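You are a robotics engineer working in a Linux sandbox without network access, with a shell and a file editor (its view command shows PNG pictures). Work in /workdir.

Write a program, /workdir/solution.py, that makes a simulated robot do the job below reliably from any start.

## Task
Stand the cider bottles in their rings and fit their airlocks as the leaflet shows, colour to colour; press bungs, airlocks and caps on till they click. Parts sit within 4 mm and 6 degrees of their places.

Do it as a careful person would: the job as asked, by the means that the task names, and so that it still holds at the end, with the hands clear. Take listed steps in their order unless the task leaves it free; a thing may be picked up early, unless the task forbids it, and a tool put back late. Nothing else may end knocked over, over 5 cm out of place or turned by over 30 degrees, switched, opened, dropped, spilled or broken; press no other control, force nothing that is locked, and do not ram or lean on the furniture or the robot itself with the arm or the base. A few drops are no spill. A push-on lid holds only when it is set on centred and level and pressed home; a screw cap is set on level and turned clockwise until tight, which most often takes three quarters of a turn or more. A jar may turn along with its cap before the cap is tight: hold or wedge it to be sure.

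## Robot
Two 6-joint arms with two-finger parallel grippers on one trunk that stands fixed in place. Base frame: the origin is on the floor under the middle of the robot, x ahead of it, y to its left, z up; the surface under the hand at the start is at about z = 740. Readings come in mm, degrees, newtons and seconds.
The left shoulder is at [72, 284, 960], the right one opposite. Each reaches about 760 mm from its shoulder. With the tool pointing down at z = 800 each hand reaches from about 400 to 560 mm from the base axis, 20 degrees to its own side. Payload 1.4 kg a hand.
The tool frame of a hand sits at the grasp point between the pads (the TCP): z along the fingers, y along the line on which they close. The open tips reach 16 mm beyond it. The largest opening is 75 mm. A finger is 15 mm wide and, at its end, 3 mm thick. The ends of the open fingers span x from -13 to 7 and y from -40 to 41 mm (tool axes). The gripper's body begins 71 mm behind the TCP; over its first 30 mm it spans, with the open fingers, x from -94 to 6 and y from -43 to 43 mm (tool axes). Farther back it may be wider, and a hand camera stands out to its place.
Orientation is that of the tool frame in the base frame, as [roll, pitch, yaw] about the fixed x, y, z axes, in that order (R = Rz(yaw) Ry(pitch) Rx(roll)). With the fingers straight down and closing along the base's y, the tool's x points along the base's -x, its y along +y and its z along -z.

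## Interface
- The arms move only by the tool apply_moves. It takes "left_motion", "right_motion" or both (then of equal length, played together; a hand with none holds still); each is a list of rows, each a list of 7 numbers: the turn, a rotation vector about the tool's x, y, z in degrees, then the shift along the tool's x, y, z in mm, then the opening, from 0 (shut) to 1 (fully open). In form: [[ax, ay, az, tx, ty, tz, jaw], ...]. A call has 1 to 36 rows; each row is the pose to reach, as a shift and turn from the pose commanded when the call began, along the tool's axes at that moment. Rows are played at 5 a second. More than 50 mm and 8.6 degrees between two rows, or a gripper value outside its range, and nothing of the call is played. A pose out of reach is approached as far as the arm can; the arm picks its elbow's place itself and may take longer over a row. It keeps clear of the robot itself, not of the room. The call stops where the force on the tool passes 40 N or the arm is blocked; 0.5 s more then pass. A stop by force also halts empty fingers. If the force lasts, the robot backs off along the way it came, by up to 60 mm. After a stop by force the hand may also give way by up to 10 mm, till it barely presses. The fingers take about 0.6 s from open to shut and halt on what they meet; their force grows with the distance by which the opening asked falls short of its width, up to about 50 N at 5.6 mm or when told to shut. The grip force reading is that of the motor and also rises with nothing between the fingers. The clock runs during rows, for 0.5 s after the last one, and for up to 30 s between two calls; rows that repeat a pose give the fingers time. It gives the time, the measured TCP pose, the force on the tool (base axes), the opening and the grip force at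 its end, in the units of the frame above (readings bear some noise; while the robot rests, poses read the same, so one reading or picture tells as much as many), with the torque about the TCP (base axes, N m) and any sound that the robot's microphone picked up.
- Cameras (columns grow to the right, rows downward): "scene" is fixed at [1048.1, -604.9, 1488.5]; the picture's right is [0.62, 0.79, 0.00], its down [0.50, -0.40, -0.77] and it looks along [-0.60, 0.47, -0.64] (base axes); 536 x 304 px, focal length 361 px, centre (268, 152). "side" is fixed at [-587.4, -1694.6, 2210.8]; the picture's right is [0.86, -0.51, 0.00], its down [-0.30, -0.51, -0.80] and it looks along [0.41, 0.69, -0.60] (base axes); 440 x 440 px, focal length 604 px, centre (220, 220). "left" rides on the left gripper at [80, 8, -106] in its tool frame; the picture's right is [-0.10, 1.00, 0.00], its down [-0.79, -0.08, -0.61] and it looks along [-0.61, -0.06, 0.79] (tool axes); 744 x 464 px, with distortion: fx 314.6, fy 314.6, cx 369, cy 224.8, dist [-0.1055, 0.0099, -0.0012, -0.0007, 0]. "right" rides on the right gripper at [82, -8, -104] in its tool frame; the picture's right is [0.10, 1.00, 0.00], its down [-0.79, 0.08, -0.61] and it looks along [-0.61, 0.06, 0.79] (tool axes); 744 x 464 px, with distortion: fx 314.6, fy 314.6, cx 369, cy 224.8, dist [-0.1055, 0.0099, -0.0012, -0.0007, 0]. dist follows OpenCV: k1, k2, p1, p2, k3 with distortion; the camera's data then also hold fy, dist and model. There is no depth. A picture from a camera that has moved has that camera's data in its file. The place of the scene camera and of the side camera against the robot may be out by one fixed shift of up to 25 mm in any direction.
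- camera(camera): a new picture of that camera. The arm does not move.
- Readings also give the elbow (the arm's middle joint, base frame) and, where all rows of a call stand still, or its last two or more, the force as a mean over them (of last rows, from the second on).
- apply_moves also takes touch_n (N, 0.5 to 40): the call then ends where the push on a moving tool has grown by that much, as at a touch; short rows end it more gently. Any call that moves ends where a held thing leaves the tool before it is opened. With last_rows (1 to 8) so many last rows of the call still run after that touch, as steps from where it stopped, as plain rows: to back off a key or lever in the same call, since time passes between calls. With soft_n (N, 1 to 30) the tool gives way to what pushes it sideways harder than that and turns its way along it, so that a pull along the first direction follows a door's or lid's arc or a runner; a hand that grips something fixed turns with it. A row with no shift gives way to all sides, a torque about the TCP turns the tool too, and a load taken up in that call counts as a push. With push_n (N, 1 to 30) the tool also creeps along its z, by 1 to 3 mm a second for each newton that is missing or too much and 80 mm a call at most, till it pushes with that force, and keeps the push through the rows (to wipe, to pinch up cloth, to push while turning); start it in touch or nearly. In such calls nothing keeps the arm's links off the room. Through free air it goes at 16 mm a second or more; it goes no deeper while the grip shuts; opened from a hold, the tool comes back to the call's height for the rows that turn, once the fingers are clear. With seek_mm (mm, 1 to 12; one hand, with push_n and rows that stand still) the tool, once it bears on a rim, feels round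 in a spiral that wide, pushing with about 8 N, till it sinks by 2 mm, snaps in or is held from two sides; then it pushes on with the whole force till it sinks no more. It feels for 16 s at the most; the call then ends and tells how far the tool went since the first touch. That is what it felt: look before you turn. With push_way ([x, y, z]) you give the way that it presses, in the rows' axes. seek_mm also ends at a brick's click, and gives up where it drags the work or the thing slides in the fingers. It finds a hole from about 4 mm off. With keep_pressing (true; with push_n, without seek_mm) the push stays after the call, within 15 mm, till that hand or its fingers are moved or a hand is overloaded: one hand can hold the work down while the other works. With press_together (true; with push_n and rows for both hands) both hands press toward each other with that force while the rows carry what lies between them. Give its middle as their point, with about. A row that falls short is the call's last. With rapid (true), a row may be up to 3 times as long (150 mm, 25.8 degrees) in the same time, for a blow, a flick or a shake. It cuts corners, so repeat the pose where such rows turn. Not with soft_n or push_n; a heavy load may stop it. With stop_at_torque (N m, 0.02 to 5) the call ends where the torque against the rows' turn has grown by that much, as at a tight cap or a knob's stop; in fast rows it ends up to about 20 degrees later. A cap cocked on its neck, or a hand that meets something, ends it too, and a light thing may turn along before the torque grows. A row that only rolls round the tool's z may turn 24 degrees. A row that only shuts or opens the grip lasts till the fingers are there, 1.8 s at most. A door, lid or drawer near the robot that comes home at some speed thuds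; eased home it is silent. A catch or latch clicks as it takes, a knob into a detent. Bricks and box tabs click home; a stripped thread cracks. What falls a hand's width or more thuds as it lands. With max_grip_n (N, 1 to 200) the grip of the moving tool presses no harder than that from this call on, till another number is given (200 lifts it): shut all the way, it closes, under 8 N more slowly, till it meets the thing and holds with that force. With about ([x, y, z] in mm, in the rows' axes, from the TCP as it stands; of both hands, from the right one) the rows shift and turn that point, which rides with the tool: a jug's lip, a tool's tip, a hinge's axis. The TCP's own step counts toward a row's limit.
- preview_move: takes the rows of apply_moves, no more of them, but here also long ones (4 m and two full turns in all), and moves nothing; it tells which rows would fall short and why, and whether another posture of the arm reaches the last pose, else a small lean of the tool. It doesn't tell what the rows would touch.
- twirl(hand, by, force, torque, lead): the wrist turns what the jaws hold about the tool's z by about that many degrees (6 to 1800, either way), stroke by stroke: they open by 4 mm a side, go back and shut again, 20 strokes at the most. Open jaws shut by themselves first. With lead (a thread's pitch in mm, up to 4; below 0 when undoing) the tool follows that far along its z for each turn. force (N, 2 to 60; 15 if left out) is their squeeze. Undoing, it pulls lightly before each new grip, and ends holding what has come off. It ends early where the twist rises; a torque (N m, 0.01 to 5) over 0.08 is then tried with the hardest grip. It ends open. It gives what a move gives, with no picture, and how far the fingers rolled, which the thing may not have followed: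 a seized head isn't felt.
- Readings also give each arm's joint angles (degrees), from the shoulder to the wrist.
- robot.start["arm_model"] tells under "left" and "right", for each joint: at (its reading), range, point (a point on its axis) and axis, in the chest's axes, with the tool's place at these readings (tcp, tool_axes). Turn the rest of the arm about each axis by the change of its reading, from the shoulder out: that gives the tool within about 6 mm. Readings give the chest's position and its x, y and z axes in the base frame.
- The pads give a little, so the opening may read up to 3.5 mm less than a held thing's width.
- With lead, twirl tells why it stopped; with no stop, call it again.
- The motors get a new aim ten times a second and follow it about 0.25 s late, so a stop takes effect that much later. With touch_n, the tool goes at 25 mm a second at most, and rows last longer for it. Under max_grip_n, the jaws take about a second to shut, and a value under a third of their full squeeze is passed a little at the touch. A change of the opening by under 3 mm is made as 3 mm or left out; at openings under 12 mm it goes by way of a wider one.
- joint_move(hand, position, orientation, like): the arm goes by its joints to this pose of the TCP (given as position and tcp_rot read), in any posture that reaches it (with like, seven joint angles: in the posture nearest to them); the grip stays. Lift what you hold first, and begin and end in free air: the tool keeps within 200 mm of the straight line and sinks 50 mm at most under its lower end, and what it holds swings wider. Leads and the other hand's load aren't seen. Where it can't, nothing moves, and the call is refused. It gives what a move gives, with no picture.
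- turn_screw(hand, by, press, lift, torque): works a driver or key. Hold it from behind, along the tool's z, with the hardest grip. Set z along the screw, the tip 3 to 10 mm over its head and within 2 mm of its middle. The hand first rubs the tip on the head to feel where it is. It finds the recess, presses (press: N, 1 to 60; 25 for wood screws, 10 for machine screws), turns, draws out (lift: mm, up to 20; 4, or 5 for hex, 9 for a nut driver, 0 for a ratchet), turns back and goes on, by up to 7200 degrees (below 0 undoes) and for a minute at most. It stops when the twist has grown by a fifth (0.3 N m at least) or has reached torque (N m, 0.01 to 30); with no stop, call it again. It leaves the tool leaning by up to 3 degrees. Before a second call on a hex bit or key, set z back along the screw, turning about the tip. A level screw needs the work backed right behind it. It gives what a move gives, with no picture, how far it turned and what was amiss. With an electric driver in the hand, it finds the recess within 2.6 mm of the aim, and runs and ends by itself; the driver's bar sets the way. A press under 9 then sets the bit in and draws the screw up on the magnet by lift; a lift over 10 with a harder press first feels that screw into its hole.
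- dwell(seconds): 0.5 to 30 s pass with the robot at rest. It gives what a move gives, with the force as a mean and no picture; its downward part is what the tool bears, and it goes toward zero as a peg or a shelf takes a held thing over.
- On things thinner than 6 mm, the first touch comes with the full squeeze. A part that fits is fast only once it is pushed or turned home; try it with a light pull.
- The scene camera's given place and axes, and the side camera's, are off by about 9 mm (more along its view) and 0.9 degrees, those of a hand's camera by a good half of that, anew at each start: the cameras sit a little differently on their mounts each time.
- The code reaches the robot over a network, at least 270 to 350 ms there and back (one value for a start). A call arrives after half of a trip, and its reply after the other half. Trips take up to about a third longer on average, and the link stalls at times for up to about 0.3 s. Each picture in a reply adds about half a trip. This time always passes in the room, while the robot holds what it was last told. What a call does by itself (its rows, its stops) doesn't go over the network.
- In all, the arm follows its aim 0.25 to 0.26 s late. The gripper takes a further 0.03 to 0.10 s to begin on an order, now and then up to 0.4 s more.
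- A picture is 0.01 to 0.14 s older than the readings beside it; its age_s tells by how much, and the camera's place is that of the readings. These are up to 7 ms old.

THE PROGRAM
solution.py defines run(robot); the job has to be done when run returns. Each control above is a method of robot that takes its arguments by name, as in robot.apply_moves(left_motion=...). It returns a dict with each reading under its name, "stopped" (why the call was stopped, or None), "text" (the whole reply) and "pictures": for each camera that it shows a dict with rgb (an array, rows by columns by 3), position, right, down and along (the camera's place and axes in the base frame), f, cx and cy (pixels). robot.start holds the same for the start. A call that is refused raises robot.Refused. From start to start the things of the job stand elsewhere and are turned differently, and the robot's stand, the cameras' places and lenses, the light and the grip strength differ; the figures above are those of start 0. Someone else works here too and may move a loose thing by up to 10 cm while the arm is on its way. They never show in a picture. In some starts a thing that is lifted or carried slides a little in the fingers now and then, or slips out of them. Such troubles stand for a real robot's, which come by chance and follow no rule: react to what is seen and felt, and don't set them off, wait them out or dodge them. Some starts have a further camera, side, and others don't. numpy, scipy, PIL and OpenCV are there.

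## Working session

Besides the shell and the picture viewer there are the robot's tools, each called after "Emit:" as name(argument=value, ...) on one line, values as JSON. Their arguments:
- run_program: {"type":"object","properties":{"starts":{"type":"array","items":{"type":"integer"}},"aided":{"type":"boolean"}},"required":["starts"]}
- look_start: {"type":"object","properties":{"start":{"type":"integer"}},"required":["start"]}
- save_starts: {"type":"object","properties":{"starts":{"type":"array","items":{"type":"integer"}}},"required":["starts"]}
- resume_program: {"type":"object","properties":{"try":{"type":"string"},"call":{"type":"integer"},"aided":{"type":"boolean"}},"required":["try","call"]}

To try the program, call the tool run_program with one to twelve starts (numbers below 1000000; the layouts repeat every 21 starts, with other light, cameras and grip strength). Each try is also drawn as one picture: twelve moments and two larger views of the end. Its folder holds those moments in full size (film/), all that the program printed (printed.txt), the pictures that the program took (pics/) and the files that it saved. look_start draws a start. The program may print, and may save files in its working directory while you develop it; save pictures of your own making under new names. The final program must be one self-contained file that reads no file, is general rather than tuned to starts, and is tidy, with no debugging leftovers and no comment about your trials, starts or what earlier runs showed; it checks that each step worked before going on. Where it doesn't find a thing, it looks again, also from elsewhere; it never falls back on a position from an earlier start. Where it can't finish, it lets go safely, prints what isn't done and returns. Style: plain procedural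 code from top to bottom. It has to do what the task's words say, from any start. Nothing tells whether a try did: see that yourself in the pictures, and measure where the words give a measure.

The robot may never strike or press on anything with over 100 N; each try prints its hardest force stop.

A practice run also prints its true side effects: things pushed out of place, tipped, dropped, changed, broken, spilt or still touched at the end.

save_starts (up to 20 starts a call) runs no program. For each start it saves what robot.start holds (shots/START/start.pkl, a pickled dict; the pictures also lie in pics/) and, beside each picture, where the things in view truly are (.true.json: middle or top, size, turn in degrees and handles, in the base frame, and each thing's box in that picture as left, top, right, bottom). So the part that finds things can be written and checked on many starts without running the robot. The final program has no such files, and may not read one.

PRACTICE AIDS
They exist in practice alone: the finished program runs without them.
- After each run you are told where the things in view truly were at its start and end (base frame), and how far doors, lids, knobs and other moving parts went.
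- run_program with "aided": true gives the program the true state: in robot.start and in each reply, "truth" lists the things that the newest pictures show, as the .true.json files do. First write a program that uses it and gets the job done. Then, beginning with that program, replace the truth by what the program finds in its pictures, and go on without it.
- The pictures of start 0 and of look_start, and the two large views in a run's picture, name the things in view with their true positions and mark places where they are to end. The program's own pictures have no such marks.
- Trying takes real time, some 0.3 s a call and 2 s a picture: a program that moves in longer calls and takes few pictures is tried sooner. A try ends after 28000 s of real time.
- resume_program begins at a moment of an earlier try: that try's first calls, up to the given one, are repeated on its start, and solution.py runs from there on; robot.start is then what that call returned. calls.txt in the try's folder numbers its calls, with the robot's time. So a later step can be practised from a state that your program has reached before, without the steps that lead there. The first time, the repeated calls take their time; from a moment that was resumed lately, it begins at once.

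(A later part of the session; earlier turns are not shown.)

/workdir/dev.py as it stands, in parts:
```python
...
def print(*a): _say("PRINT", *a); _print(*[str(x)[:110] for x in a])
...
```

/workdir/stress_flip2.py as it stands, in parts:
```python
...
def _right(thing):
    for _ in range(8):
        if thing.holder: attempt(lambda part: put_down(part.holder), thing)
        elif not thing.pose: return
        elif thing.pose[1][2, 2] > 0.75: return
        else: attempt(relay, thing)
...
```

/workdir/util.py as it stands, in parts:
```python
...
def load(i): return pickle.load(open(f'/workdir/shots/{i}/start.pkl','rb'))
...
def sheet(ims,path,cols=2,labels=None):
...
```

View /workdir/view/a.png

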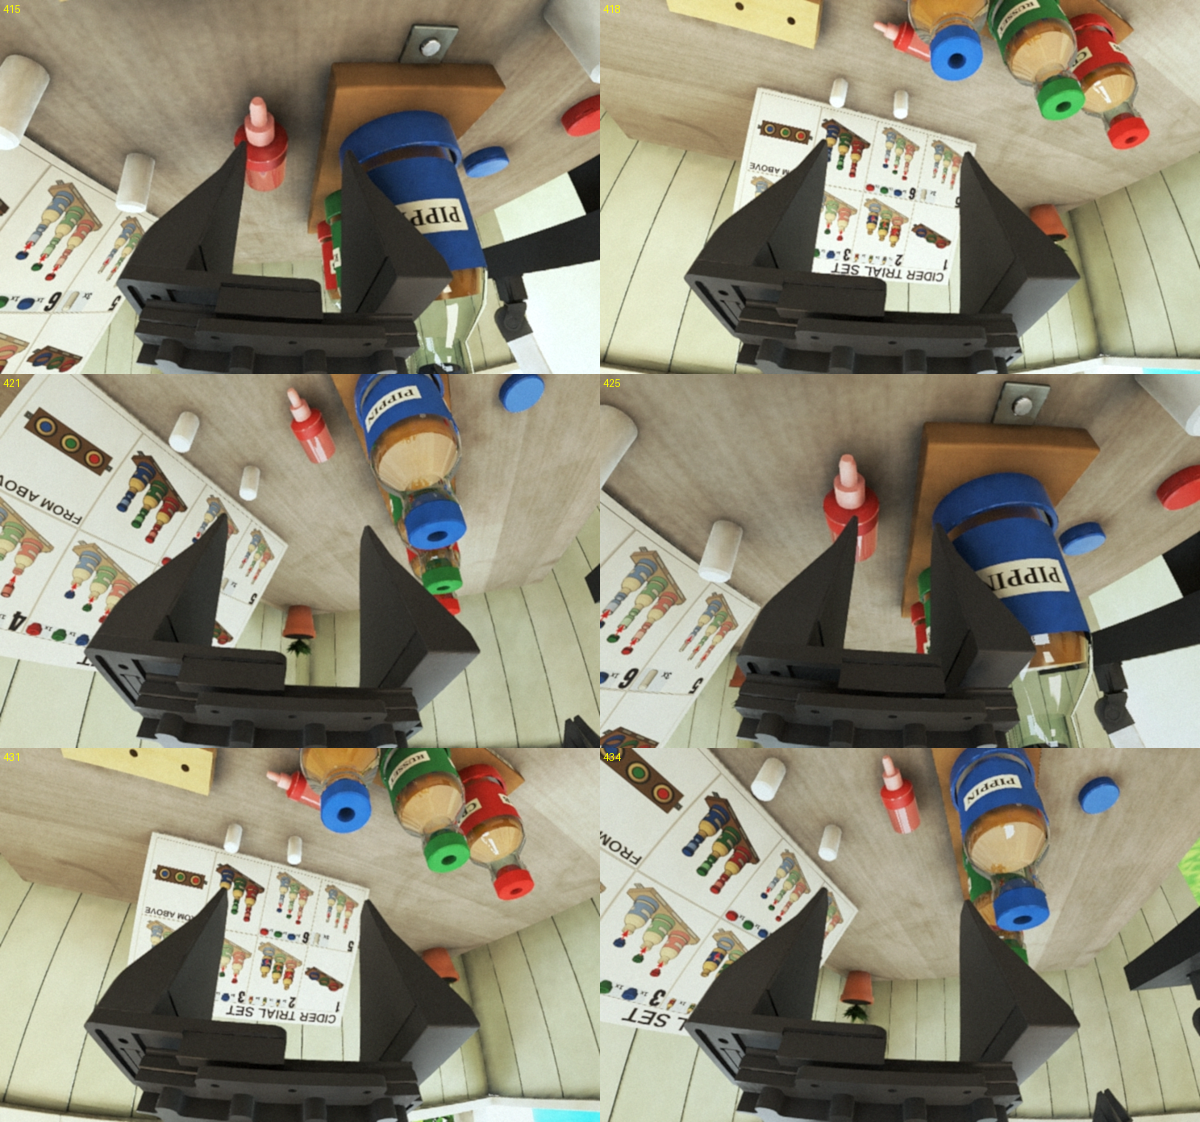

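```bash
cd /workdir && cat src/4_plan.py
```

```text
# ---------------------------------------------------------------- collisions

def finger_balls():
    balls = []
    for z in (14.5, 7, 0, -12, -24, -37, -52):
        r = np.interp(z, [-55, -35, -12.7, 14.5], [11.3, 8.3, 3.6, 1.5])
        back = np.interp(z, [-52, -45, -10, 14.5], [-60, -55, -26, -6.5])
        balls += [[x, r, z, r] for x in np.linspace(6 - r, back + r, 3)]
    return np.array(balls)


# The hand as balls (x, y, z, radius) in the tool frame: one finger, then palm, wrist and camera.
FINGER_BALLS = finger_balls()
HAND_BALLS = np.array([[x, y, -86, 17] for x in (-9, -33, -57, -81) for y in (-28, 0, 28)]
                      + [[-86, y, -68, 11] for y in (-32, 0, 32)] + [[-44, y, -118, 30] for y in (-15, 15)]
                      + [[-44, 0, -166, 36], [15, 0, -112, 18], [50, 0, -112, 18]]
                      + [[x, y, z, r] for x, z, r in ((88, -116, 15), (76, -102, 12)) for y in (-8, 8)])
STACK_SPARE = 4
TABLE_SLAB = Record(pose=(np.array([0, 0, TABLE - 500]), np.eye(3)), half=np.array([3e3, 3e3, 500]), spare=0)
# The robot's own platform, trunk and shoulders, with the room that it keeps from them.
BODY = [Record(pose=(np.array(centre), np.eye(3)), half=np.array(half), spare=spare) for centre, half, spare in (
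    ((0, 0, 828), (142, 412, 5), 40), ((0, 0, 1200), (40, 400), 50),
    ((60, 300, 950), (60, 120), 14), ((60, -300, 950), (60, 120), 14))]


def solids_of(thing, spare, pose=None, stack=None):
    """Boxes (three half sizes) and cylinders (two) that stand for a thing, with the room to spare round them."""
    pose = pose or thing.pose
    if thing.kind == "rack":
        return [Record(pose=compose(pose, (15 * Z, np.eye(3))), half=np.array([90, 30, 15]), spare=spare)]
    solids = []
    for k, kind in enumerate(stack or thing.stack):
        for radius, low, high in CYLINDERS[kind]:
            centre = Z * ((SEAT[kind] if k else 0) + (low + high) / 2)
            solids.append(Record(pose=compose(pose, (centre, np.eye(3))), half=np.array([radius, (high - low) / 2]),
                                 spare=spare))
    return solids


def tray_pose():
    rings = [the("ring", colour).pose[0] for colour in COLOURS]
    span = max((a - b for a in rings for b in rings), key=norm)
    return np.r_[np.mean(rings, axis=0)[:2], TABLE], turn(Z * heading(span))


def scene(*without):
    """Everything else that an arm could hit; to get at a part that is hemmed in, it may nudge light things."""
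    solids, nudge = [TABLE_SLAB], max((thing.nudge for thing in without), default=0)
    if all(the("ring", colour).pose for colour in COLOURS):
        solids += [Record(pose=tray_pose(), half=np.array(half), spare=0) for half in ([150, 47, 20], [176, 10, 6])]
    if world.leaflet:
        solids.append(Record(pose=world.leaflet[0], half=world.leaflet[1], spare=0))
    for thing in world.things:
        if thing.pose and not thing.holder and thing not in without:
            solids += solids_of(thing, {"bottle": STACK_SPARE, "ring": 0}.get(thing.kind, -nudge))
    return solids


def gaps(points, radii, solids, enough=70):
    """Distance of each ball from the nearest solid."""
    flat, radii = points.reshape(-1, 3), np.broadcast_to(radii, points.shape[:-1]).ravel()
    nearest = np.full(len(flat), float(enough))
    for solid in solids:
        (centre, R), size = solid.pose, norm(solid.half) + solid.spare
        near = np.flatnonzero(flat[:, 2] - radii < centre[2] + size + nearest)
        near = near[norm(flat[near] - centre) - radii[near] < size + nearest[near]]
        local = np.abs((flat[near] - centre) @ R)
        beyond = (np.c_[norm(local[:, :2]), local[:, 2]] if len(solid.half) == 2 else local) - solid.half
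        distance = norm(np.maximum(beyond, 0)) + np.minimum(beyond.max(1), 0) - radii[near] - solid.spare
        nearest[near] = np.minimum(nearest[near], distance)
    return nearest.reshape(points.shape[:-1])


def balls_of(kind, pose):
    """Balls that fill a round thing."""
    balls = []
    for radius, low, high in CYLINDERS[kind]:
        r = min(radius, (high - low) / 2, 12)
        hoop = (radius - r) * level(np.arange(0, 360, 45.0 if radius > r else 360.0))
        balls += [np.r_[pose[0] + pose[1] @ (point + Z * h), r]
                  for h in np.linspace(low + r, high - r, int((high - low) / 30) + 2) for point in hoop]
    return np.array(balls)


def joints_for(arm, p, R):
    """About the joint readings at which the tool truly has these poses."""
    shift, back = invert(foot_error(arm))
    return inverse(arm, shift + p @ back.T, back @ R) - joint_error(arm, HOME)


def freedom(q):
    """Degrees to the nearest joint limit."""
    return np.minimum(q - LIMITS[0], LIMITS[1] - q).min(-1)


def clearance(arm, p, R, width, solids, load=None):
    """Least distance of arm, hand and load from the solids at each tool pose; very low out of reach."""
    q = joints_for(arm, p, R)
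    room, fine = np.full(len(p), -99.0), freedom(q) > -1.5
    if fine.any():
        p, R, q, width = p[fine], R[fine], q[fine], np.broadcast_to(width, fine.shape)[fine]
        balls = np.vstack([FINGER_BALLS, FINGER_BALLS * [1, -1, 1, 1], HAND_BALLS] + ([] if load is None else [load]))
        sides = np.sign(balls[:, 1]) * (np.arange(len(balls)) < 2 * len(FINGER_BALLS))
        centres = balls[:, :3] + (width[:, None] * sides / 2)[..., None] * Y
        ahead = level(q[:, 0])
        pitch = q[:, 1:4].sum(1)[:, None]
        upper, last, out = (np.sin(a) * ahead + np.cos(a) * Z for a in np.radians([q[:, 1:2], pitch, pitch - 90]))
        elbow = arm.base + LINKS[0, 0] * ahead + LINKS[1, 2] * upper
        wrist = p - R @ LINKS[5] - LINKS[3, 2] * last
        motor = wrist + 70 * last + 60 * out
        links = [motor, elbow - 100 * upper, wrist + 37 * last, *np.linspace(elbow, wrist, 7)]
        hand = p[:, None] + centres @ R.transpose(0, 2, 1)
        least = gaps(np.hstack([hand, np.stack(links, 1)]), np.r_[balls[:, 3], 46, [40] * 9], solids).min(1)
        close = norm(hand[..., :2].mean(1) * [1, 0.45]) < 380
        least[close] -= 99 * (gaps(hand[close], balls[:, 3], BODY, 1).min(1) < 0)
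        room[fine] = least
    return room


# ---------------------------------------------------------------- paths

# A hand's place: heading, distance and height from its shoulder's axis, azimuth against that heading, tilt and bank.
PLACE_SCALE = np.array([7, 1, 1, 3, 4, 3.0])


def place_of(arm, pose):
    p, R = pose
    yaw, azimuth, bank = heading(p - arm.base), heading(R[:, 1]) - 90, np.degrees(np.arcsin(R[2, 1]))
    tilt = np.degrees(np.arctan2(R[:, 2] @ level(azimuth), -R[:, 0] @ level(azimuth)))
    return np.array([yaw, norm((p - arm.base)[:2]), p[2], wrap(azimuth - yaw), tilt, bank])


def poses_at(arm, places):
    yaw, distance, height, swing, tilt, bank = np.moveaxis(places, -1, 0)
    p = arm.base * [1, 1, 0] + level(yaw) * distance[..., None] + Z * height[..., None]
    return p, aimed(yaw + swing, tilt, bank)


def own_side(arm, yaw, distance, height, swing, tilt):
    """A place whose angles count outward from the robot's middle."""
    return np.array([arm.side * yaw, distance, height, arm.side * swing, tilt, 0.0])


def parking(arm):
    return own_side(arm, 35, 250, 1100, 0, 28)


def detours(place, upright):
    """A place itself, then places above and behind it, some with the hand turned straight ahead."""
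    shifts = np.c_[block((0, -12, 12), (0, -50, -110, -180, -250), (0, 50, 110, 170, 230, 290)), np.zeros((90, 3))]
    turns = [(0, place[4])] if upright else [(0, 22), (0, 45), (place[3] * 0.7, 40)]
    return np.vstack([place + shifts] + [(place + shifts) * [1, 1, 1, 0, 0, 0] + [0, 0, 0, *t, 0] for t in turns])


def find_path(arm, start, goal, width, solids, load=None, upright=False, margins=(40, 22, 10)):
    """Places along a short way from start to goal that keeps well clear of everything; None if there is none."""
    solids = solids + [Record(pose=TABLE_SLAB.pose, half=TABLE_SLAB.half, spare=15)]
    ends = np.array([start, goal])
    end_room = clearance(arm, *poses_at(arm, ends), width, solids, load)
    if end_room[1] < -25:
        return None

    def room_along(a, b):
        """The least room on the way, apart from what has to be put up with near the ends."""
        steps = a + np.linspace(0, 1, int(norm((b - a) * PLACE_SCALE) / 14) + 3)[1:, None] * (b - a)
        away = norm((steps[:, None] - ends) * PLACE_SCALE)
        excused = np.where(away < 30, end_room, np.maximum(end_room, 0) + 0.2 * away).min(1) - 1.5
        room = clearance(arm, *poses_at(arm, steps), width, solids, load)
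        return np.min(room, where=room < excused, initial=70)

    if room_along(start, goal) > 40:
        return ends
    vias = [detours(end, upright) for end in ends]
    rooms = [np.r_[70, clearance(arm, *poses_at(arm, via[1:]), width, solids, load)] for via in vias]
    known = [np.arange(len(via)) == 0 for via in vias]
    first, last = (norm((via - via[0]) * PLACE_SCALE) + 50 * ~at_end for via, at_end in zip(vias, known))
    lengths = first[:, None] + last + norm((vias[0][:, None] - vias[1]) * PLACE_SCALE)
    order = np.transpose(np.unravel_index(np.argsort(lengths, axis=None), lengths.shape))
    for margin in margins:
        tries = skip = 0
        for pair in order[(rooms[0][order[:, 0]] > margin) & (rooms[1][order[:, 1]] > margin)]:
            for via, room, done, k in zip(vias, rooms, known, pair):
                if not done[k] and min(rooms[0][pair[0]], rooms[1][pair[1]]) > margin:
                    room[k], done[k] = room_along(via[0], via[k]), True
            if min(rooms[0][pair[0]], rooms[1][pair[1]]) > margin and (skip := skip - 1) < 0:
                if room_along(vias[0][pair[0]], vias[1][pair[1]]) > margin:
                    return [start] + [via[k] for via, k in zip(vias, pair) if k] + [goal]
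                tries += 1
                skip = tries ** 2 // 100
    return None


# ---------------------------------------------------------------- grasps

# Where each kind is held: height on its axis, how far beyond the TCP that point lies, and the squeeze (N).
HOLD = {"bottle": (131.5, 4, 40), "bung": (20.5, 10, 14), "airlock": (42, 4, 22), "float": (33, 9, 14),
        "cap": (11, 10, 12)}
GIRTH = {"bottle": 34, "bung": 34, "airlock": 34, "float": 22, "cap": 40}
BELLY = (62, 66)                                                              # height and girth on a bottle that lies
MOUTH = {"bottle": 21, "bung": 145, "airlock": 159, "float": 225, "cap": 225}  # where a foot enters, over the tray
RELEASE = dict(SEAT, float=206)                                               # where that foot is let go
PRESS = {"bung": (26, 19), "airlock": (60, 54), "cap": (14, 22)}                # height pressed at, and the opening
PRESS_GAP = {"bung": 18, "airlock": 42, "cap": 18}                            # where the hand looks first, above that
LEAN = {"bottle": 0.3, "bung": 1.5, "airlock": 3, "float": 1, "cap": 1.5}     # how far a part may lean when set on
HOVER, STANDOFF = 14, 65                                                      # over a mouth, and back from a grasp
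HOOK = 13                                                                     # a cap's lean as it is hooked on
EASY = 8                                                                      # the highest cost of an easy grasp
BOTTLE_WEIGHT, TOWING_PUSH = 4.3, 3.5
# Height and girth at which to take a part that is upside down, and the tilt that the hand needs to tip it over.
UPSIDE_DOWN = {"bung": (15, 34, 36), "airlock": (42, 34, 28), "float": (11, 22, 28), "cap": (3, 40, 40)}


def way_back(R, kind=None):
    """The direction in which a hand draws back from a grasp; from a bottle, so that the label stays in view."""
    return unit(0.55 * R[..., 0] + 0.15 * Z - R[..., 2] if kind == "bottle" else Z - R[..., 2])


def upright_tilt(axis):
    """The tool's tilt at which this direction of the tool frame points up."""
    return np.degrees(np.arctan2(-axis[..., 0], -axis[..., 2]))


def ground_frame(pose):
    """A level frame at a thing's foot, turned with it if it lies."""
    return pose[0], np.eye(3) if is_standing(pose) else turn(Z * heading(-pose[1][:, 2]))


def grasp_choices(kind, pose, towards, awkward):
    """Columns of: azimuth, tilt, bank, skew of the jaws, height on the thing's axis, girth there, mm short of it."""
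    height, girth, tilts = HOLD[kind][0], GIRTH[kind], np.r_[-32:36:4, 36:57:2.0]
    if is_standing(pose):
        if pose[1][2, 2] < 0:
            height, girth, _ = UPSIDE_DOWN[kind]
        azimuths, holds = towards + np.arange(-110, 111, 10.0), [(height, girth)]
        shorts = girth * np.array([0, 0.17, 0.26][:2 + awkward])
        banks, skews = [0], [0]
    else:
        azimuths = heading(-pose[1][:, 2]) + np.array([0, 180])
        holds = [BELLY if kind == "bottle" else (height, girth)]
        banks, skews, shorts = [0], [0], [0]
        if awkward and kind == "airlock":
            holds += [(56, girth), (72, girth), (21, 17), (15, 17)]
        if awkward:
            banks, skews = [0, -10, 10, -20, 20, -28, 28], [0, -15, 15, -30, 30, -42, 42]
    grid = np.meshgrid(azimuths, tilts, banks, skews, np.arange(len(holds)), shorts)
    azimuth, tilt, bank, skew, hold, short = (a.ravel() for a in grid)
    return np.vstack([azimuth + skew, tilt, bank, skew, np.array(holds).T[:, hold], short])


def grasps(arm, thing, pose, solids, awkward=False):
    """The ways to take a thing that are in reach and clear, the best first."""
    kind, towards = thing.kind, heading(pose[0] - arm.base)
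    azimuth, tilt, bank, skew, height, girth, short = choices = grasp_choices(kind, pose, towards, awkward)
    R = aimed(azimuth, tilt, bank)
    depth = np.minimum(HOLD[kind][1] + np.abs(bank) / 3.5, 11)
    point = pose[0] + pose[1][:, 2] * height[:, None]
    p = point - R[..., 2] * depth[:, None] - level(azimuth) * short[:, None]
    q = joints_for(arm, p, R)
    keep = (freedom(q) > 2 - awkward) & ((short == 0) | (norm((p - arm.base)[:, :2]) > 560))
    own, above = solids_of(thing, 0, pose), [solid for solid in solids if solid is not TABLE_SLAB]
    if skew.any():
        foot = CYLINDERS[kind][0][0]
        for at, radius in ((foot, foot), (LENGTH[kind] - RADIUS[kind], RADIUS[kind])):
            squared = point + level(heading(pose[1][:, 2]) + skew) * (at - height)[:, None]
            keep &= gaps(squared, radius, above) > gaps(pose[0] + pose[1][:, 2] * at, radius, above, 0) - 5
        keep &= (np.abs(skew) <= 15) | (height == 56) | (girth < GIRTH[kind])
    p, R, point, q = p[keep], R[keep], point[keep], q[keep]
    azimuth, tilt, bank, skew, height, girth, short = choices[:, keep]
    found, low = [], p
    for extra in (20, 9):
        width = np.minimum(girth / np.cos(np.radians(skew)) + 15 * np.abs(np.tan(np.radians(skew))) + extra, 75)
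        shut = np.where(skew == 0, girth + 8, width)
        over_table = clearance(arm, low, R, width, [TABLE_SLAB])
        lift = np.clip(1.5 - over_table, 0, 3.5 * (awkward and not is_standing(pose)))
        p = low + Z * lift[:, None]
        fine = (over_table + lift > 1) & (clearance(arm, p, R, shut, own) > 0.5)
        if awkward and kind == "airlock":
            fine &= (girth == GIRTH[kind]) | (clearance(arm, p, R, girth, own[-1:]) > 0)
        room = np.where(fine, 70.0, -99.0)
        for back in (0, 15, 35, STANDOFF):
            ok = room > 1
            way = p[ok] + back * way_back(R[ok], kind)
            room[ok] = np.minimum(room[ok], clearance(arm, way, R[ok], width[ok], above) - back / 15)
        cost = np.abs(wrap(azimuth - towards)) / 60 + np.abs(tilt - (34 if kind == "bottle" else 15)) / 20
        cost += 12 / np.clip(room, 1, 14) + (extra < 20) + 6 / freedom(q) + np.maximum(37 - q[:, 2], 0) / 7
        cost += short / 2 + lift + (bank / 12) ** 2 + (skew / 18) ** 2 + 2 * (girth < GIRTH[kind]) + (height == 15)
        if pose[1][2, 2] < -0.75:  # the arm by the tray has the most room to tip it over
            cost += 9 * (np.abs(tilt - 12) < UPSIDE_DOWN[kind][2]) + 3 * (arm is not nearest_arm(tray_pose()[0]))
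        cost += np.random.default_rng(thing.failures).uniform(-1, 1, len(cost)) * min(thing.failures, 3) / 2
        for k in np.flatnonzero(room > 1):
            square = compose(invert((p[k], R[k])), (point[k], turn(Z * skew[k])))
            found.append(Record(arm=arm, width=width[k], girth=girth[k], cost=cost[k],
                                tool=compose(invert(ground_frame(pose)), (p[k], R[k])),
                                held=compose(square, (pose[0] - point[k], pose[1]))))
    return sorted(found, key=lambda grasp: grasp.cost)


def holding(held, foot, R):
    """Tool pose(s) that put a held thing's foot here."""
    return foot - R @ held[0], R


def fitting(arm, kind, held, base, solids, spare=6):
    """The best (cost, tool rotation) with which to fit a held thing to the stack at base; None if there is none."""
    tilt = upright_tilt(held[1][:, 2])
    if not spare - 28 < tilt < 92 - 2 * spare:
        return None
    swing, best_tilt = np.arange(-60, 61, 10.0), 66 if tilt > 58 else 34 if kind == "bottle" else min(tilt, 30)
    azimuth = heading(base - arm.base) + swing
    low, R = holding(held, base + Z * RELEASE[kind], aimed(azimuth, tilt))
    high = low + Z * (MOUTH[kind] + HOVER + 4 - RELEASE[kind])
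    room = np.minimum(clearance(arm, low, R, GIRTH[kind] + 20, solids),
                      clearance(arm, high - 30 * level(azimuth), R, GIRTH[kind], solids, balls_of(kind, held)))
    if kind == "cap":
        hooked = holding(held, base + Z * MOUTH[kind], aimed(azimuth, tilt + HOOK))
        room = np.minimum(room, clearance(arm, *hooked, GIRTH[kind] + 20, solids))
    slack = freedom(joints_for(arm, high, R))
    cost = np.abs(swing) / 40 + 20 / np.clip(room, 1, 25) + 10 / np.maximum(slack, 1) + abs(tilt - best_tilt) / 13
    cost[(room < spare / 2) | (slack < spare)] = np.inf
    return (cost.min(), R[cost.argmin()]) if np.isfinite(cost.min()) else None


def direct_grasps(thing, pose, base, here, there):
    """The grasps with which one hand can take a thing and fit it, or stand it up, among the solids here and there."""
    found = []
    for arm in world.arms:
        fits = {}
        for grasp in grasps(arm, thing, pose, here) if norm((base - arm.base)[:2]) < 640 else []:
            key = round(upright_tilt(grasp.held[1][:, 2]))
            if grasp.cost > EASY:
                break
            if is_fallen_bottle(thing, pose):
                fits[key] = (10, None) if 0 < key < 71 else None
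            elif key not in fits:
                fits[key] = fitting(arm, thing.kind, grasp.held, base, there)
            if fits[key]:
                grasp.cost += fits[key][0]
                found.append(grasp)
    return sorted(found, key=lambda grasp: grasp.cost)


def first_reachable(thing, options, solids):
    """The first of these grasps to which there is a way from afar."""
    shut = []
    for grasp in options:
        p, R = compose(ground_frame(thing.pose), grasp.tool)
        if len(shut) < 10 and not any(arm is grasp.arm and norm(angles(R @ other.T)) < 14 for arm, other in shut):
            goal = place_of(grasp.arm, (p + STANDOFF * way_back(R, thing.kind), R))
            if find_path(grasp.arm, parking(grasp.arm), goal, grasp.width, solids) is not None:
                return grasp
            shut.append((grasp.arm, R))
    return None


def any_grasps(thing, solids):
    """The grasps of either hand, with awkward ones if need be; the best first."""
    found = []
    for awkward in (False, True):
        found += [grasp for arm in world.arms for grasp in grasps(arm, thing, thing.pose, solids, awkward)]
        if any(grasp.cost < EASY for grasp in found):
            break
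    return sorted(found, key=lambda grasp: grasp.cost)


def any_grasp(thing, solids):
    return first_reachable(thing, any_grasps(thing, solids), solids)


def towing(thing, solids):
    """The arm, tool pose and pull with which shut fingers can drag a low part from beyond reach; None if they can't."""
    arm, middle, radius = nearest_arm(thing.pose[0]), middle_of(thing), RADIUS[thing.kind]
    outward = heading(middle - arm.base)
    if middle[2] > TABLE + 20 or norm((middle - arm.base)[:2]) < 620:
        return None
    R = np.array([aimed(outward + swing, tilt) @ turn(Z * roll)
                  for swing in (0, -10, 10) for tilt in range(40, 69, 2) for roll in range(-90, 91, 15)])
    pulls = [-length * level(outward + swing) for length in (50, 70, 90) for swing in (0, 25, -25, 50, -50)]
    pulls = [pull for pull in pulls if gaps(np.linspace(middle, middle + pull, 8), radius, solids[1:]).min() > 10]
    pulls = [pull for pull in pulls if any(grasp.cost < EASY + 3 * thing.failures for grasp in grasps(
        arm, thing, moved(thing.pose, np.r_[pull, 0 * X]), solids, thing.failures > 1))]
    for beyond in (radius + 6, radius + 3, 8):
        for pull in pulls:
            p = middle + Z * (middle[2] - TABLE) - unit(pull) * beyond - R[..., 2] * 14
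            slack = freedom(joints_for(arm, p + 10 * Z, R))
            room = np.min([clearance(arm, p + share * pull, R, 0, solids) for share in (0, 0.5, 1)], axis=0)
            best = np.minimum(room, slack).argmax()
            if min(room[best], slack[best]) > 2.5:
                return arm, (p[best], R[best]), pull
    return None


def pressing(kind, base, solids, handy):
    """The arm, tool pose and opening with which best to press a part home."""
    height, width = PRESS[kind]
    swing, tilt = (a.ravel() for a in np.meshgrid(np.arange(-40, 41, 10.0), np.arange(4, 45, 2.0)))
    options = []
    for arm in world.arms:
        R = aimed(heading(base - arm.base) + swing, tilt)
        p = base + Z * (SEAT[kind] + height) - R @ ([0, 0, 4] if kind == "airlock" else [4, 0, 14.6])
        slack = freedom(joints_for(arm, p + Z * PRESS_GAP[kind], R))
        room = clearance(arm, p, R, width, solids)
        cost = np.abs(swing) / 20 + tilt / 10 + (arm is not handy)
        cost += 20 / np.clip(room, 1, 25) + 8 / np.maximum(slack, 1)
        options += [(cost[k], arm, (p[k], R[k])) for k in np.flatnonzero((room > 4) & (slack > 4))]
    if not options:
        raise Setback("no room to press it")
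    return min(options, key=lambda option: option[0])[1:] + (width,)


def nearest_arm(point):
    return min(world.arms, key=lambda arm: norm(point - arm.base))


def vantages(point, azimuth, distances):
    """Arms and tool poses with a clear, close view of a point, looking about along this azimuth; the best first."""
    swing, tilt, back = (a.ravel() for a in np.meshgrid(np.arange(-110, 111, 10.0), (10, 25, 40), distances))
    solids, options = scene(), []
    for arm in world.arms:
        looking = heading(point - arm.base) + swing
        R = aimed(looking, tilt)
        p = point - R[..., 2] * back[:, None]
        sight = gaps(np.linspace(p + R @ arm.mount[0], point, 12)[:9], 0, solids[1:]).min(0)
        cost = np.abs(wrap(looking - azimuth)) / 25 + np.abs(swing) / 80 + np.abs(tilt - 25) / 20 + back / 100
        cost += 3 * (sight < 8) + arm.parked
        fine = (clearance(arm, p, R, 75, solids) > 22) & (freedom(joints_for(arm, p, R)) > 6)
        options += [(cost[k], arm, (p[k], R[k])) for k in np.flatnonzero(fine)]
    return [option[1:] for option in sorted(options, key=lambda option: option[0])]


def table_grid():
    """Points on the part of the table over which the things are spread."""
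    centre, R = tray_pose()
    spread = (np.array([middle_of(thing) for thing in world.things if thing.pose]) - centre) @ R
    xs, ys = (np.linspace(low, high, int((high - low) / 24) + 2) for low, high in zip(spread.min(0)[:2], spread.max(0)))
    return centre + block(xs, ys, (0,)) @ R.T


def ways_to_rest(thing):
    """The ways to set a held thing down: its lean once it rests, and the tool's tilt, which may fall short of that."""
    kind, upright, ways = thing.kind, upright_tilt(thing.pose[1][:, 2]), []
    fallen = [sign * lean for lean in FALLEN[kind] for sign in (1, -1)] + [180] * (kind in UPSIDE_DOWN)
    steepest = 66 if kind == "bottle" else 50
    for lean in fallen + [0] * (kind != "airlock"):
        tilt = wrap(upright + lean)
        slack = {"bottle": 10, "cap": 0 if lean % 180 else 26}.get(kind, 26 if lean % 180 else 4)
        near = np.clip(tilt, -26, steepest)
        near = tilt + np.clip(near - tilt, -slack, slack) if abs(near - tilt) > 3 else tilt
        if (-34 if slack else -43) < near < steepest + 7:
            effort = {0: 0, 180: 20}.get(lean, {"airlock": 0, "bottle": 20, "cap": 10}.get(kind, 4))
            effort += 4 * (kind == "bung" and abs(lean) == 90)
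            ways.append((lean, near, abs(near - tilt) / 8 + effort))
    return ways


def resting_place(arm, thing, base, later, keep_clear=None):
    """Where to put a held thing so that it is easy to fit: its poses on release and at rest, the tool's rotation."""
    kind, here, width, load = thing.kind, scene(), min(arm.width + 20, 75), balls_of(thing.kind, thing.pose)
    room = gaps(world.table + 20 * Z, 0, [solid for solid in here + later if solid is not TABLE_SLAB], 120)
    spots, room = world.table[room > 50], room[room > 50]
    shared = np.max([norm((spots - other.base)[:, :2]) for other in world.arms], axis=0) < 500
    k, swing = (a.ravel() for a in np.meshgrid(np.arange(len(spots)), np.arange(-100, 101, 20.0)))
    azimuth, outward = heading(spots[k] - arm.base) + swing, (spots[k] - nearest_arm(base).base) * [1, 1, 0]
    tries = []
    for lean, tilt, effort in ways_to_rest(thing):
        held_lean = tilt - upright_tilt(thing.pose[1][:, 2])
        forth, _, up = resting(kind, 0 * X, 0, held_lean)[0]
        R = aimed(azimuth, tilt)
        p = holding(thing.pose, spots[k] + forth * level(azimuth) + up * Z, R)[0]
        cost = effort + np.abs(swing) / 80 + 150 / room[k] + shared[k] + np.abs(norm(outward) - 350) / 60
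        cost += 8 / np.clip(freedom(joints_for(arm, p, R)), 0.1, 20)
        if lean % 180:
            cost += 3 * np.maximum(0.3 + np.sign(lean) * (level(azimuth) * unit(outward)).sum(1), 0)
        cost += np.random.default_rng(thing.failures).uniform(0, 1, len(cost)) * min(thing.failures, 3) / 3
        if keep_clear:
            cost += 9 * (norm((spots[k] - middle_of(keep_clear))[:, :2]) < 230)
        order = np.argsort(cost)[:600]
        over_table = clearance(arm, p[order], R[order], width, [TABLE_SLAB])
        rise = np.clip(0.2 - over_table.max(), 0, 8)  # where the fingertips would reach the table first
        fine = over_table + rise > 0
        for lift in (25, 60):
            fine &= clearance(arm, p[order] + Z * (rise + lift), R[order], width, here, load) > 18
        tries += [(cost[j] + 4 * rise, resting(kind, spots[k[j]] + Z * rise, azimuth[j], held_lean),
                   resting(kind, spots[k[j]], azimuth[j], lean), R[j]) for j in order[fine][:60:4]]
    if not tries:
        raise Setback("no free place to put it down")
    rated = []
    for cost, released, pose, R in sorted(tries, key=lambda t: t[0]):
        onward = direct_grasps(thing, pose, base, here + later, later)
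        rated.append((cost / 2 + (onward[0].cost if onward else 50), released, pose, R))
        if sum(rating[0] < 50 for rating in rated) >= 4:
            break
    return min(rated, key=lambda rating: rating[0])[1:]
```

```bash
cd /workdir && export OMP_NUM_THREADS=1 && python -c "
import util,numpy as np,json
from PIL import Image
ns=[415,425,560,562]
util.sheet([Image.open(f'runs/057_start528312/pics/{n}_right.png').resize((600,374)) for n in ns],'view/a.png',2,ns)
for n in ns:
    d=json.load(open(f'runs/057_start528312/pics/{n}_right.json')); print(n,d['position'],d['right'],d['along'],d['age_s'])
"; cat dev.py; cat replay.py | head -60
```

```text
415 [603.4, -291.4, 890.6] [-0.9885, -0.0209, -0.15] [0.0413, 0.9157, -0.3998] 0.072
425 [599.2, -275.5, 900.2] [-0.9886, -0.0394, -0.1452] [0.0319, 0.8883, -0.4582] 0.069
560 [592.2, -285.0, 883.8] [-0.9914, -0.0299, -0.1276] [0.0244, 0.9146, -0.4034] 0.074
562 [595.0, -271.2, 843.0] [-0.9905, -0.0372, -0.1326] [0.0198, 0.9145, -0.4042] 0.086


# ======== development wrapper
import pickle as _pk, time as _time, traceback as _tb
_LOG, _TRACE = [], []
def _truth(thing):
    T = [t for t in (world.reply.get("truth") or []) if t["name"].split()[-1] == thing.kind and (thing.colour in ("white", "yellow") or t["name"].startswith(thing.colour))]
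    if not T: return ""
    pose = compose(tool_pose(thing.holder), thing.pose) if thing.holder else thing.pose
    if pose is None: return " true%s" % [t["centre"] for t in T]
    c = middle_of(thing, pose); t = min(T, key=lambda t: norm(np.array(t["centre"]) - c))
    return " est%s t%.0f err%s t%s" % (c.round(1), between(pose[1][:, 2], Z), (c - t["centre"]).round(1), t["tilt"])
def _say(*a): _TRACE.append("%3d %6.1f " % (len(_LOG), world.reply["t"]) + " ".join(map(str, a)))
def _name(t): return t.kind[:3] + "-" + t.colour[0] if hasattr(t, "kind") else t.name if hasattr(t, "name") else ""
_ask = ask
_CAP = [1150, 16]
def ask(control, **kw):
    if len(_LOG) >= _CAP[0] or sum("PRINT" in x for x in _TRACE) > _CAP[1]: raise KeyError("dev cap")
    reply = _ask(control, **kw)
    r = dict(reply); world.reply = {**world.reply, **r}
    r["pictures"] = {k: dict(p, rgb=cv2.imencode(".png", np.ascontiguousarray(p["rgb"]), [cv2.IMWRITE_PNG_COMPRESSION, 1])[1]) for k, p in (r.get("pictures") or {}).items()}
    _LOG.append((kw, r))
    if r.get("heard") or r.get("stopped"): _say("   HEARD/STOP", r.get("heard"), r.get("stopped"))
    return reply
def _wrap(name, after=None):
    f = globals()[name]
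    def g(*a, **k):
        if not after: _say(name, *[_name(x) for x in a], (a[1].arm.name[0], place_of(a[1].arm, compose(ground_frame(a[0].pose), a[1].tool)).round().tolist(), a[1].girth) if name == "pick" else "")
        r = f(*a, **k)
        if after: _say("  ", name, after(r, *a))
        return r
    globals()[name] = g
for _n in ("inspect", "tow", "pick", "put_down", "insert", "press", "search", "recover", "survey"): _wrap(_n)
_hollow = shows_hollow
def shows_hollow(view, thing, pose, end):
    r = _hollow(view, thing, pose, end)
    if thing.kind == "cap" and r > 0 and thing.pose and norm(thing.pose[0] - pose[0]) < 6 and norm(world.cov[slots(thing), slots(thing)].diagonal()[:2]) < 100: _say("     open", _name(thing), end)
    return r
_fits = {}
_fit = fit
def fit(view, thing, reach=None):
    m = _fit(view, thing, reach); _fits[thing.slot] = m; return m
def _m(t): m = t.seen or _fits.get(t.slot); return "[%.2f n%d s%.1f]" % (m.score, m.count, m.surprise) if m else "[none]"
_wrap("look", lambda r, arm, *w: " | ".join(_name(t) + ("" if t.seen else " UNSEEN") + _m(t) + _truth(t) for t in w))
_wrap("settle", lambda r, arm, pose, *a: "miss%s trim%s" % ((tool_pose(arm)[0] - pose[0]).round(1), arm.trim.round(1)))
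for _n in ("dip", "hook_on"): _wrap(_n, lambda r, arm, mouth, R: "%s %s" % ((mouth - foot_of(arm))[2] > 2, (foot_of(arm) - mouth).round(1)))
_wrap("sink", lambda r, *a: r); _wrap("find_slid", lambda r, v, t: "%s %s" % (r and round(r.score, 2), _truth(t)))
_wrap("shows_float", lambda r, v, b: "%s %s" % (r, sample(v.rgb, project(v, on_axis(b, 221) + np.outer([4, 0], unit((b.pose[0] - v.camera[0]) * [1, 1, 0])) - np.outer([0, 25], Z))).round().tolist())); _wrap("find_askew", lambda r, v, t: "%s %s" % (bool(r), _truth(t)))
_wrap("set_jaws", lambda r, arm, *a: "w%.1f f%.1f" % (arm.width, world.reply[arm.name + "_finger_force"]))
_wrap("push_until_click", lambda r, *a: r)
_wrap("locate", lambda r, t, *a: "%s %s %s" % (_name(t), r and round(r.score, 2), _truth(t)))
_print = print
def print(*a): _say("PRINT", *a); _print(*[str(x)[:110] for x in a])
_run = run
def run(robot):
    t0 = _time.process_time(); np.set_printoptions(suppress=True, linewidth=200)
    start = dict(robot.start, pictures={k: dict(p, rgb=None) for k, p in robot.start["pictures"].items()}); world.reply = robot.start
    try: _run(robot)
    except Exception: _print(_tb.format_exc()[-900:] if 'dev cap' not in _tb.format_exc()[-30:] else 'DEV CAP')
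    _print("calls %d pics %d t %.0f cpu %.0f" % (len(_LOG), sum("camera" in k for k, _ in _LOG), world.reply["t"], _time.process_time() - t0))
    open("trace.txt", "w").write("\n".join(_TRACE) + "\n"); _pk.dump((start, _LOG), open("log.pkl", "wb"))
"""python replay.py RUN n1 n2 ... : replays a run's own program on its log; pickles the world just before calls n (1-based) are answered"""
import sys,glob,pickle,cv2,os,copy
d=glob.glob(f'/workdir/runs/{sys.argv[1]}*')[0]; stops=sorted(map(int,sys.argv[2:]))
start,LOG=pickle.load(open(d+'/log.pkl','rb'))
for h in('left','right'): start['pictures'][h]['rgb']=cv2.imread(f'{d}/pics/000_{h}.png')[...,::-1].copy()
src=open(d+'/solution.py').read()
G={'__name__':'__main__'}; exec(compile(src,'sol','exec'),G); Record=G['Record']; G['_print']=lambda *a:None
class Done(BaseException): pass
class Rb:
    class Refused(Exception): pass
    n=0
    def call(s,**kw):
        s.n+=1
        if s.n in stops:
            w=G['world']; pickle.dump({k:v for k,v in vars(w).items() if k not in('robot','reply')},open(f'/tmp/w_{sys.argv[1]}_{s.n}.pkl','wb'))
            if s.n==stops[-1]: raise Done
        if s.n>len(LOG): print('past end'); raise Done
        k,r=LOG[s.n-1]
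        if set(k)!=set(kw): print('diverged',s.n); raise Done
        return dict(r,pictures={h:dict(p,rgb=cv2.imdecode(p['rgb'],cv2.IMREAD_UNCHANGED)) for h,p in r['pictures'].items()})
    camera=apply_moves=call
rb=Rb(); rb.start=start; os.chdir('/tmp')
try: G['run'](rb)
except Done: pass
```

View /workdir/view/a.png

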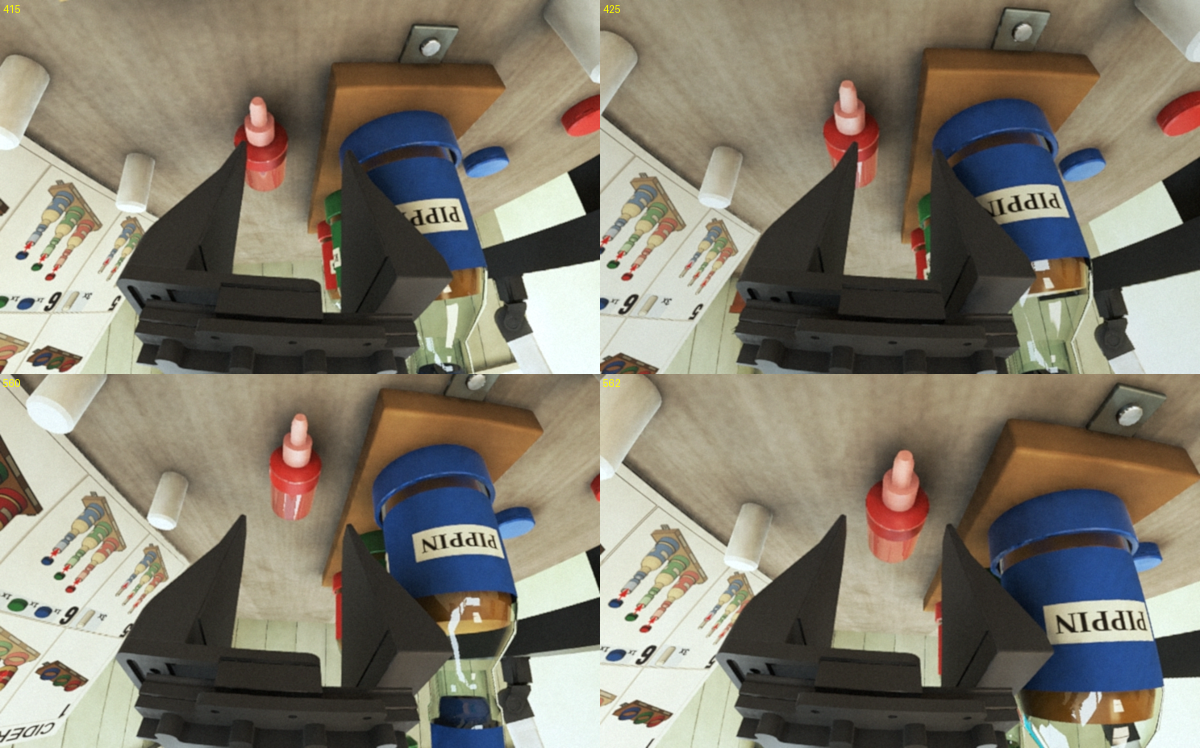

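```bash
cd /workdir && python - <<'E'
import glob
run='057_start528312'
calls=[l.split() for l in open(f'runs/{run}/calls.txt')]
cam=[c for c in calls if c[3]=='camera']
fs=sorted([int(f.split('/')[-1].split('_')[0]) for f in glob.glob(f'runs/{run}/pics/*.json')]); fs=[n for n in fs if n]
for n,c in zip(fs,cam):
    if n in (396,415,418,421,425,431,560): print(n,c)
E
sed -n '352,372p' runs/057_start528312/calls.txt | tr '\n' ';'
cat > solution.py <<'E'
def run(robot):
    s=robot.start
    for k in s:
        if k.startswith('right') : print(k,s[k])
    r=robot.dwell(seconds=0.6)
    print(r['text'][:900])
    for c in ('scene','side','left','right'):
        try: robot.camera(camera=c)
        except robot.Refused as e: print(e)
E
```

```text
396 ['352', '644.6', 's', 'camera']
415 ['370', '673.8', 's', 'camera']
418 ['373', '682.8', 's', 'camera']
421 ['376', '688.5', 's', 'camera']
425 ['380', '696.0', 's', 'camera']
431 ['385', '708.0', 's', 'camera']
560 ['509', '951.1', 's', 'camera']
352 644.6 s camera;353 646.8 s apply_moves;354 648.0 s apply_moves;355 649.1 s apply_moves;356 650.7 s apply_moves;357 652.1 s apply_moves;358 653.4 s apply_moves;359 654.7 s apply_moves;360 655.9 s apply_moves;361 657.2 s apply_moves;362 658.5 s apply_moves;363 659.8 s apply_moves;364 661.1 s apply_moves;365 662.4 s apply_moves;366 664.8 s apply_moves;367 666.3 s apply_moves;368 670.2 s apply_moves;369 673.5 s apply_moves;370 673.8 s camera;371 678.6 s apply_moves;372 682.4 s apply_moves;
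```

Emit:
resume_program(try="057_start528312", call=379, aided=true)

```text
start 528312: the program ran to its end; ended at 700 s after 5 calls; force stops 0; side effects: none; picture: runs/058_start528312/film.png
truly, at the start (base frame, mm): red trial bottle middle [386.0, 257.0, 812.0], turned -85.0 degrees; airlock float middle [710.0, -216.0, 762.0], turned -72.0 degrees; green trial bottle middle [644.0, -39.0, 812.0], turned -142.0 degrees; airlock float middle [437.0, -245.0, 762.0], turned -77.0 degrees; blue trial bottle middle [624.0, 81.0, 812.0], turned -90.0 degrees; airlock float middle [697.0, -117.0, 762.0], turned -122.0 degrees; red bung middle [720.0, -417.0, 753.0], turned -53.0 degrees; red airlock middle [590.0, -154.0, 757.0], turned -4.0 degrees; red airlock cap middle [329.0, -166.0, 747.0], turned -23.0 degrees; green bung middle [652.0, -175.0, 753.0], turned -172.0 degrees; green airlock middle [536.0, -448.0, 757.0], turned 6.0 degrees; green airlock cap middle [492.0, -462.0, 747.0], turned -111.0 degrees; blue bung middle [418.0, -416.0, 753.0], turned -42.0 degrees; blue airlock middle [415.0, -548.0, 757.0], turned 32.0 degrees; blue airlock cap middle [379.0, -92.0, 747.0], turned -53.0 degrees; airlock rack middle [610.0, -350.0, 755.0], turned -90.0 degrees
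truly, at the end (base frame, mm): red trial bottle middle [501.0, 49.0, 832.0], turned -107.0 degrees; airlock float middle [710.0, -216.0, 762.0], turned -72.0 degrees; green trial bottle middle [501.0, -50.0, 832.0], turned -136.0 degrees; airlock float middle [437.0, -245.0, 762.0], turned -77.0 degrees; blue trial bottle middle [501.0, -150.0, 832.0], turned -105.0 degrees; airlock float middle [697.0, -117.0, 762.0], turned -122.0 degrees; red bung middle [501.0, 49.0, 906.0], turned -3.0 degrees; red airlock middle [590.0, -154.0, 757.0], turned -4.0 degrees; red airlock cap middle [329.0, -166.0, 747.0], turned -23.0 degrees; green airlock middle [536.0, -448.0, 757.0], turned 6.0 degrees; green airlock cap middle [492.0, -462.0, 747.0], turned -111.0 degrees; blue bung middle [501.0, -150.0, 906.0], turned -5.0 degrees; blue airlock middle [415.0, -548.0, 757.0], turned 32.0 degrees; blue airlock cap middle [379.0, -92.0, 747.0], turned -53.0 degrees; airlock rack middle [610.0, -350.0, 755.0], turned -90.0 degrees; leaflet middle [854.0, -136.0, 873.0], turned -89.0 degrees
right_position [597.6, -161.3, 832.5]
right_tcp_rot [-175.1, 24.3, -90.8]
right_contact_force [-2.8, -0.4, 1.2]
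right_ft_torque [0.04, 0.05, -0.05]
right_gripper_width 41.8
right_finger_force 0.1
right_joint angles [12.0, 71.3, 0.0, 25.6, 72.2, 67.6, -74.1]
right_elbow [324.0, -244.0, 1044.1]
right joints allow a turn about the tool's z of [0.0, -40.0]
t: 697.1
left_position: [271.6, 431.4, 1093.4]
left_tcp_rot: [178.9, 24.3, -144.3]
left_contact_force: [0.0, -0.7, -0.1]
left_mean force: [-0.07, -0.19, -0.01]
left_ft_torque: [0.01, 0.01, 0.04]
left_gripper_width: 53.0
left_finger_force: 0.1
left_joint angles: [-30.5, -12.0, 0.0, 89.3, 78.6, 93.3, 4.7]
left_elbow: [30.1, 282.0, 1217.8]
right_position: [596.6, -160.8, 826.5]
right_tcp_rot: [-175.8, 24.6, -91.1]
right_contact_force: [-10.0, -1.7, -1.1]
right_mean force: [-3.82, -0.87, 0.73]
right_ft_torque: [0.07, -0.12, -0.03]
right_gripper_width: 42.0
right_finger_force: 0.0
right_joint angles: [11.9, 72.1, 0.0, 25.5, 72.1, 67.2, -74.0]
right_elbow: [324.9, -244.3, 1041.2]
chest position: [-0.2, 0.0, 960.0]
chest axes: [[1.0, 0.0, 0.0], [0.0, 1.0, 0.0], [0.0, 0.0, 1.0]]
```

```bash
cd /workdir && cp final_055.py solution.py && ls runs/058_start528312/pics | tail; python -c "
import util,glob
from PIL import Image
fs=sorted(glob.glob('runs/058_start528312/pics/*.png'))[-4:]
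print(fs)
util.sheet([Image.open(f) for f in fs],'view/a.png',2,[f[-14:] for f in fs])"
```

```text
428_scene.json
428_scene.png
429_side.json
429_side.png
430_left.json
430_left.png
431_right.json
431_right.png
['runs/058_start528312/pics/428_scene.png', 'runs/058_start528312/pics/429_side.png', 'runs/058_start528312/pics/430_left.png', 'runs/058_start528312/pics/431_right.png']
```

View /workdir/view/a.png

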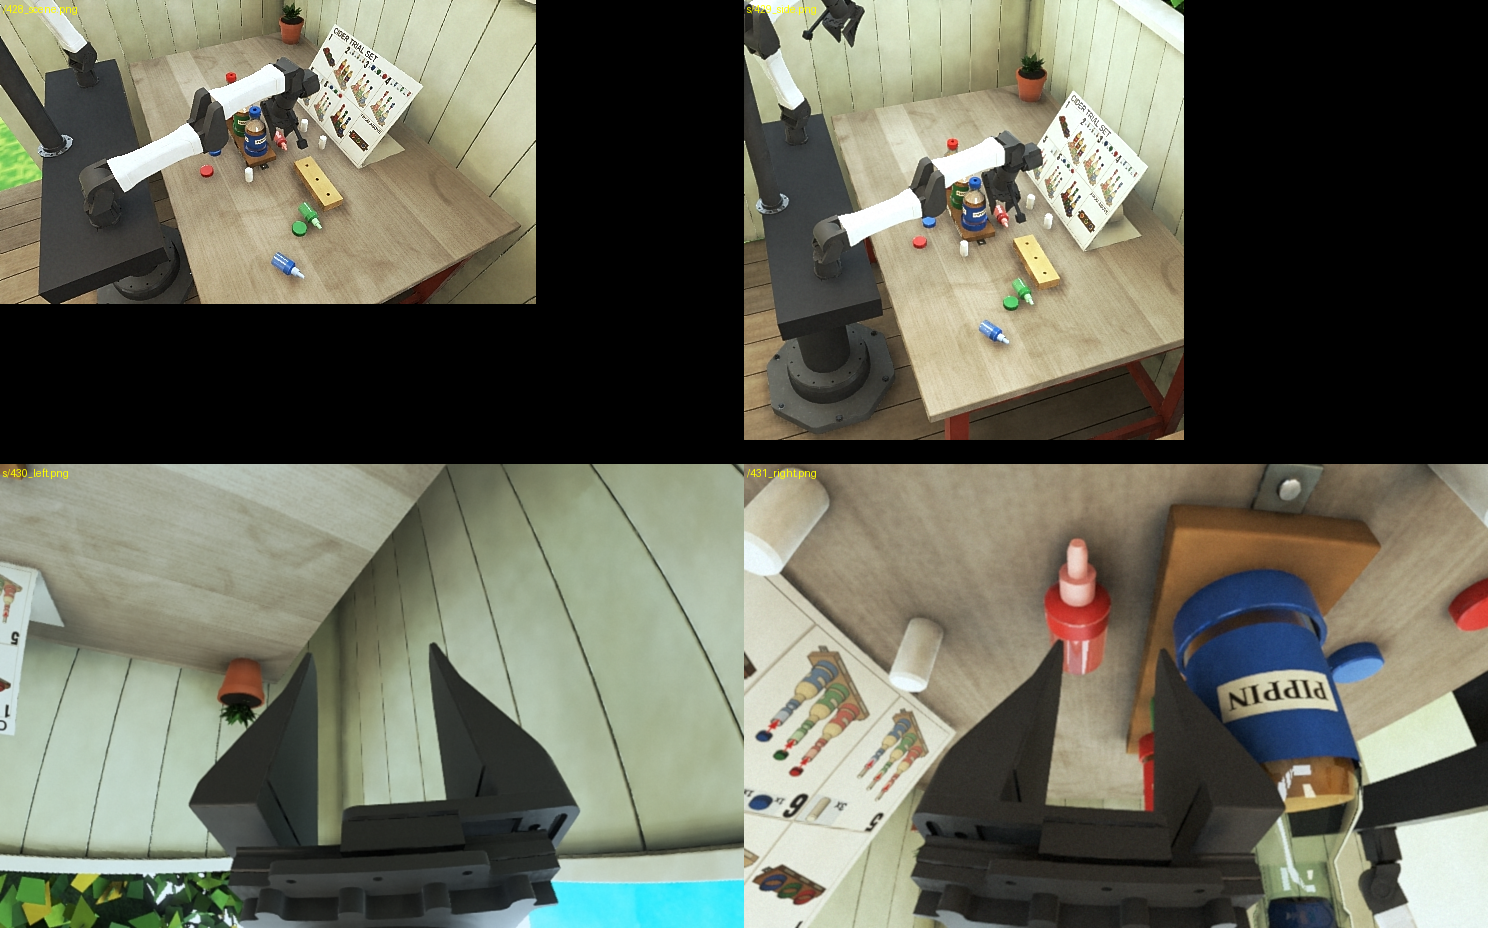

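```bash
cd /workdir && export OMP_NUM_THREADS=1 && cat > t91.py <<'E'
import json,numpy as np,cv2,util
from PIL import Image,ImageDraw
P=np.array([[590,-154,757],[710,-216,762],[697,-117,762],[379,-92,747],[329,-166,747],[501,-150,832.]])
ims=[];labs=[]
for run,n in [('057_start528312',415),('057_start528312',425),('058_start528312',431),('057_start528312',560),('057_start528312',562),('057_start528312',421)]:
    d=json.load(open(f'runs/{run}/pics/{n}_right.json')); R=np.array([d['right'],d['down'],d['along']]); l=(P-d['position'])@R.T
    uv=cv2.projectPoints(l,np.zeros(3),np.zeros(3),np.array([[d['f'],0,d['cx']],[0,d['fy'],d['cy']],[0,0,1.]]),np.array(d['dist'],float))[0][:,0]
    im=Image.open(f'runs/{run}/pics/{n}_right.png').convert('RGB'); D=ImageDraw.Draw(im)
    for u,v in uv: D.ellipse([u-5,v-5,u+5,v+5],fill='yellow')
    ims.append(im.resize((520,324))); labs.append(n); print(n,d['position'],d['age_s'])
util.sheet(ims,'view/a.png',3,labs)
E
python t91.py
```

```text
415 [603.4, -291.4, 890.6] 0.072
425 [599.2, -275.5, 900.2] 0.069
431 [589.3, -278.2, 881.4] 0.082
560 [592.2, -285.0, 883.8] 0.074
562 [595.0, -271.2, 843.0] 0.086
421 [508.2, -301.0, 1004.0] 0.096
```

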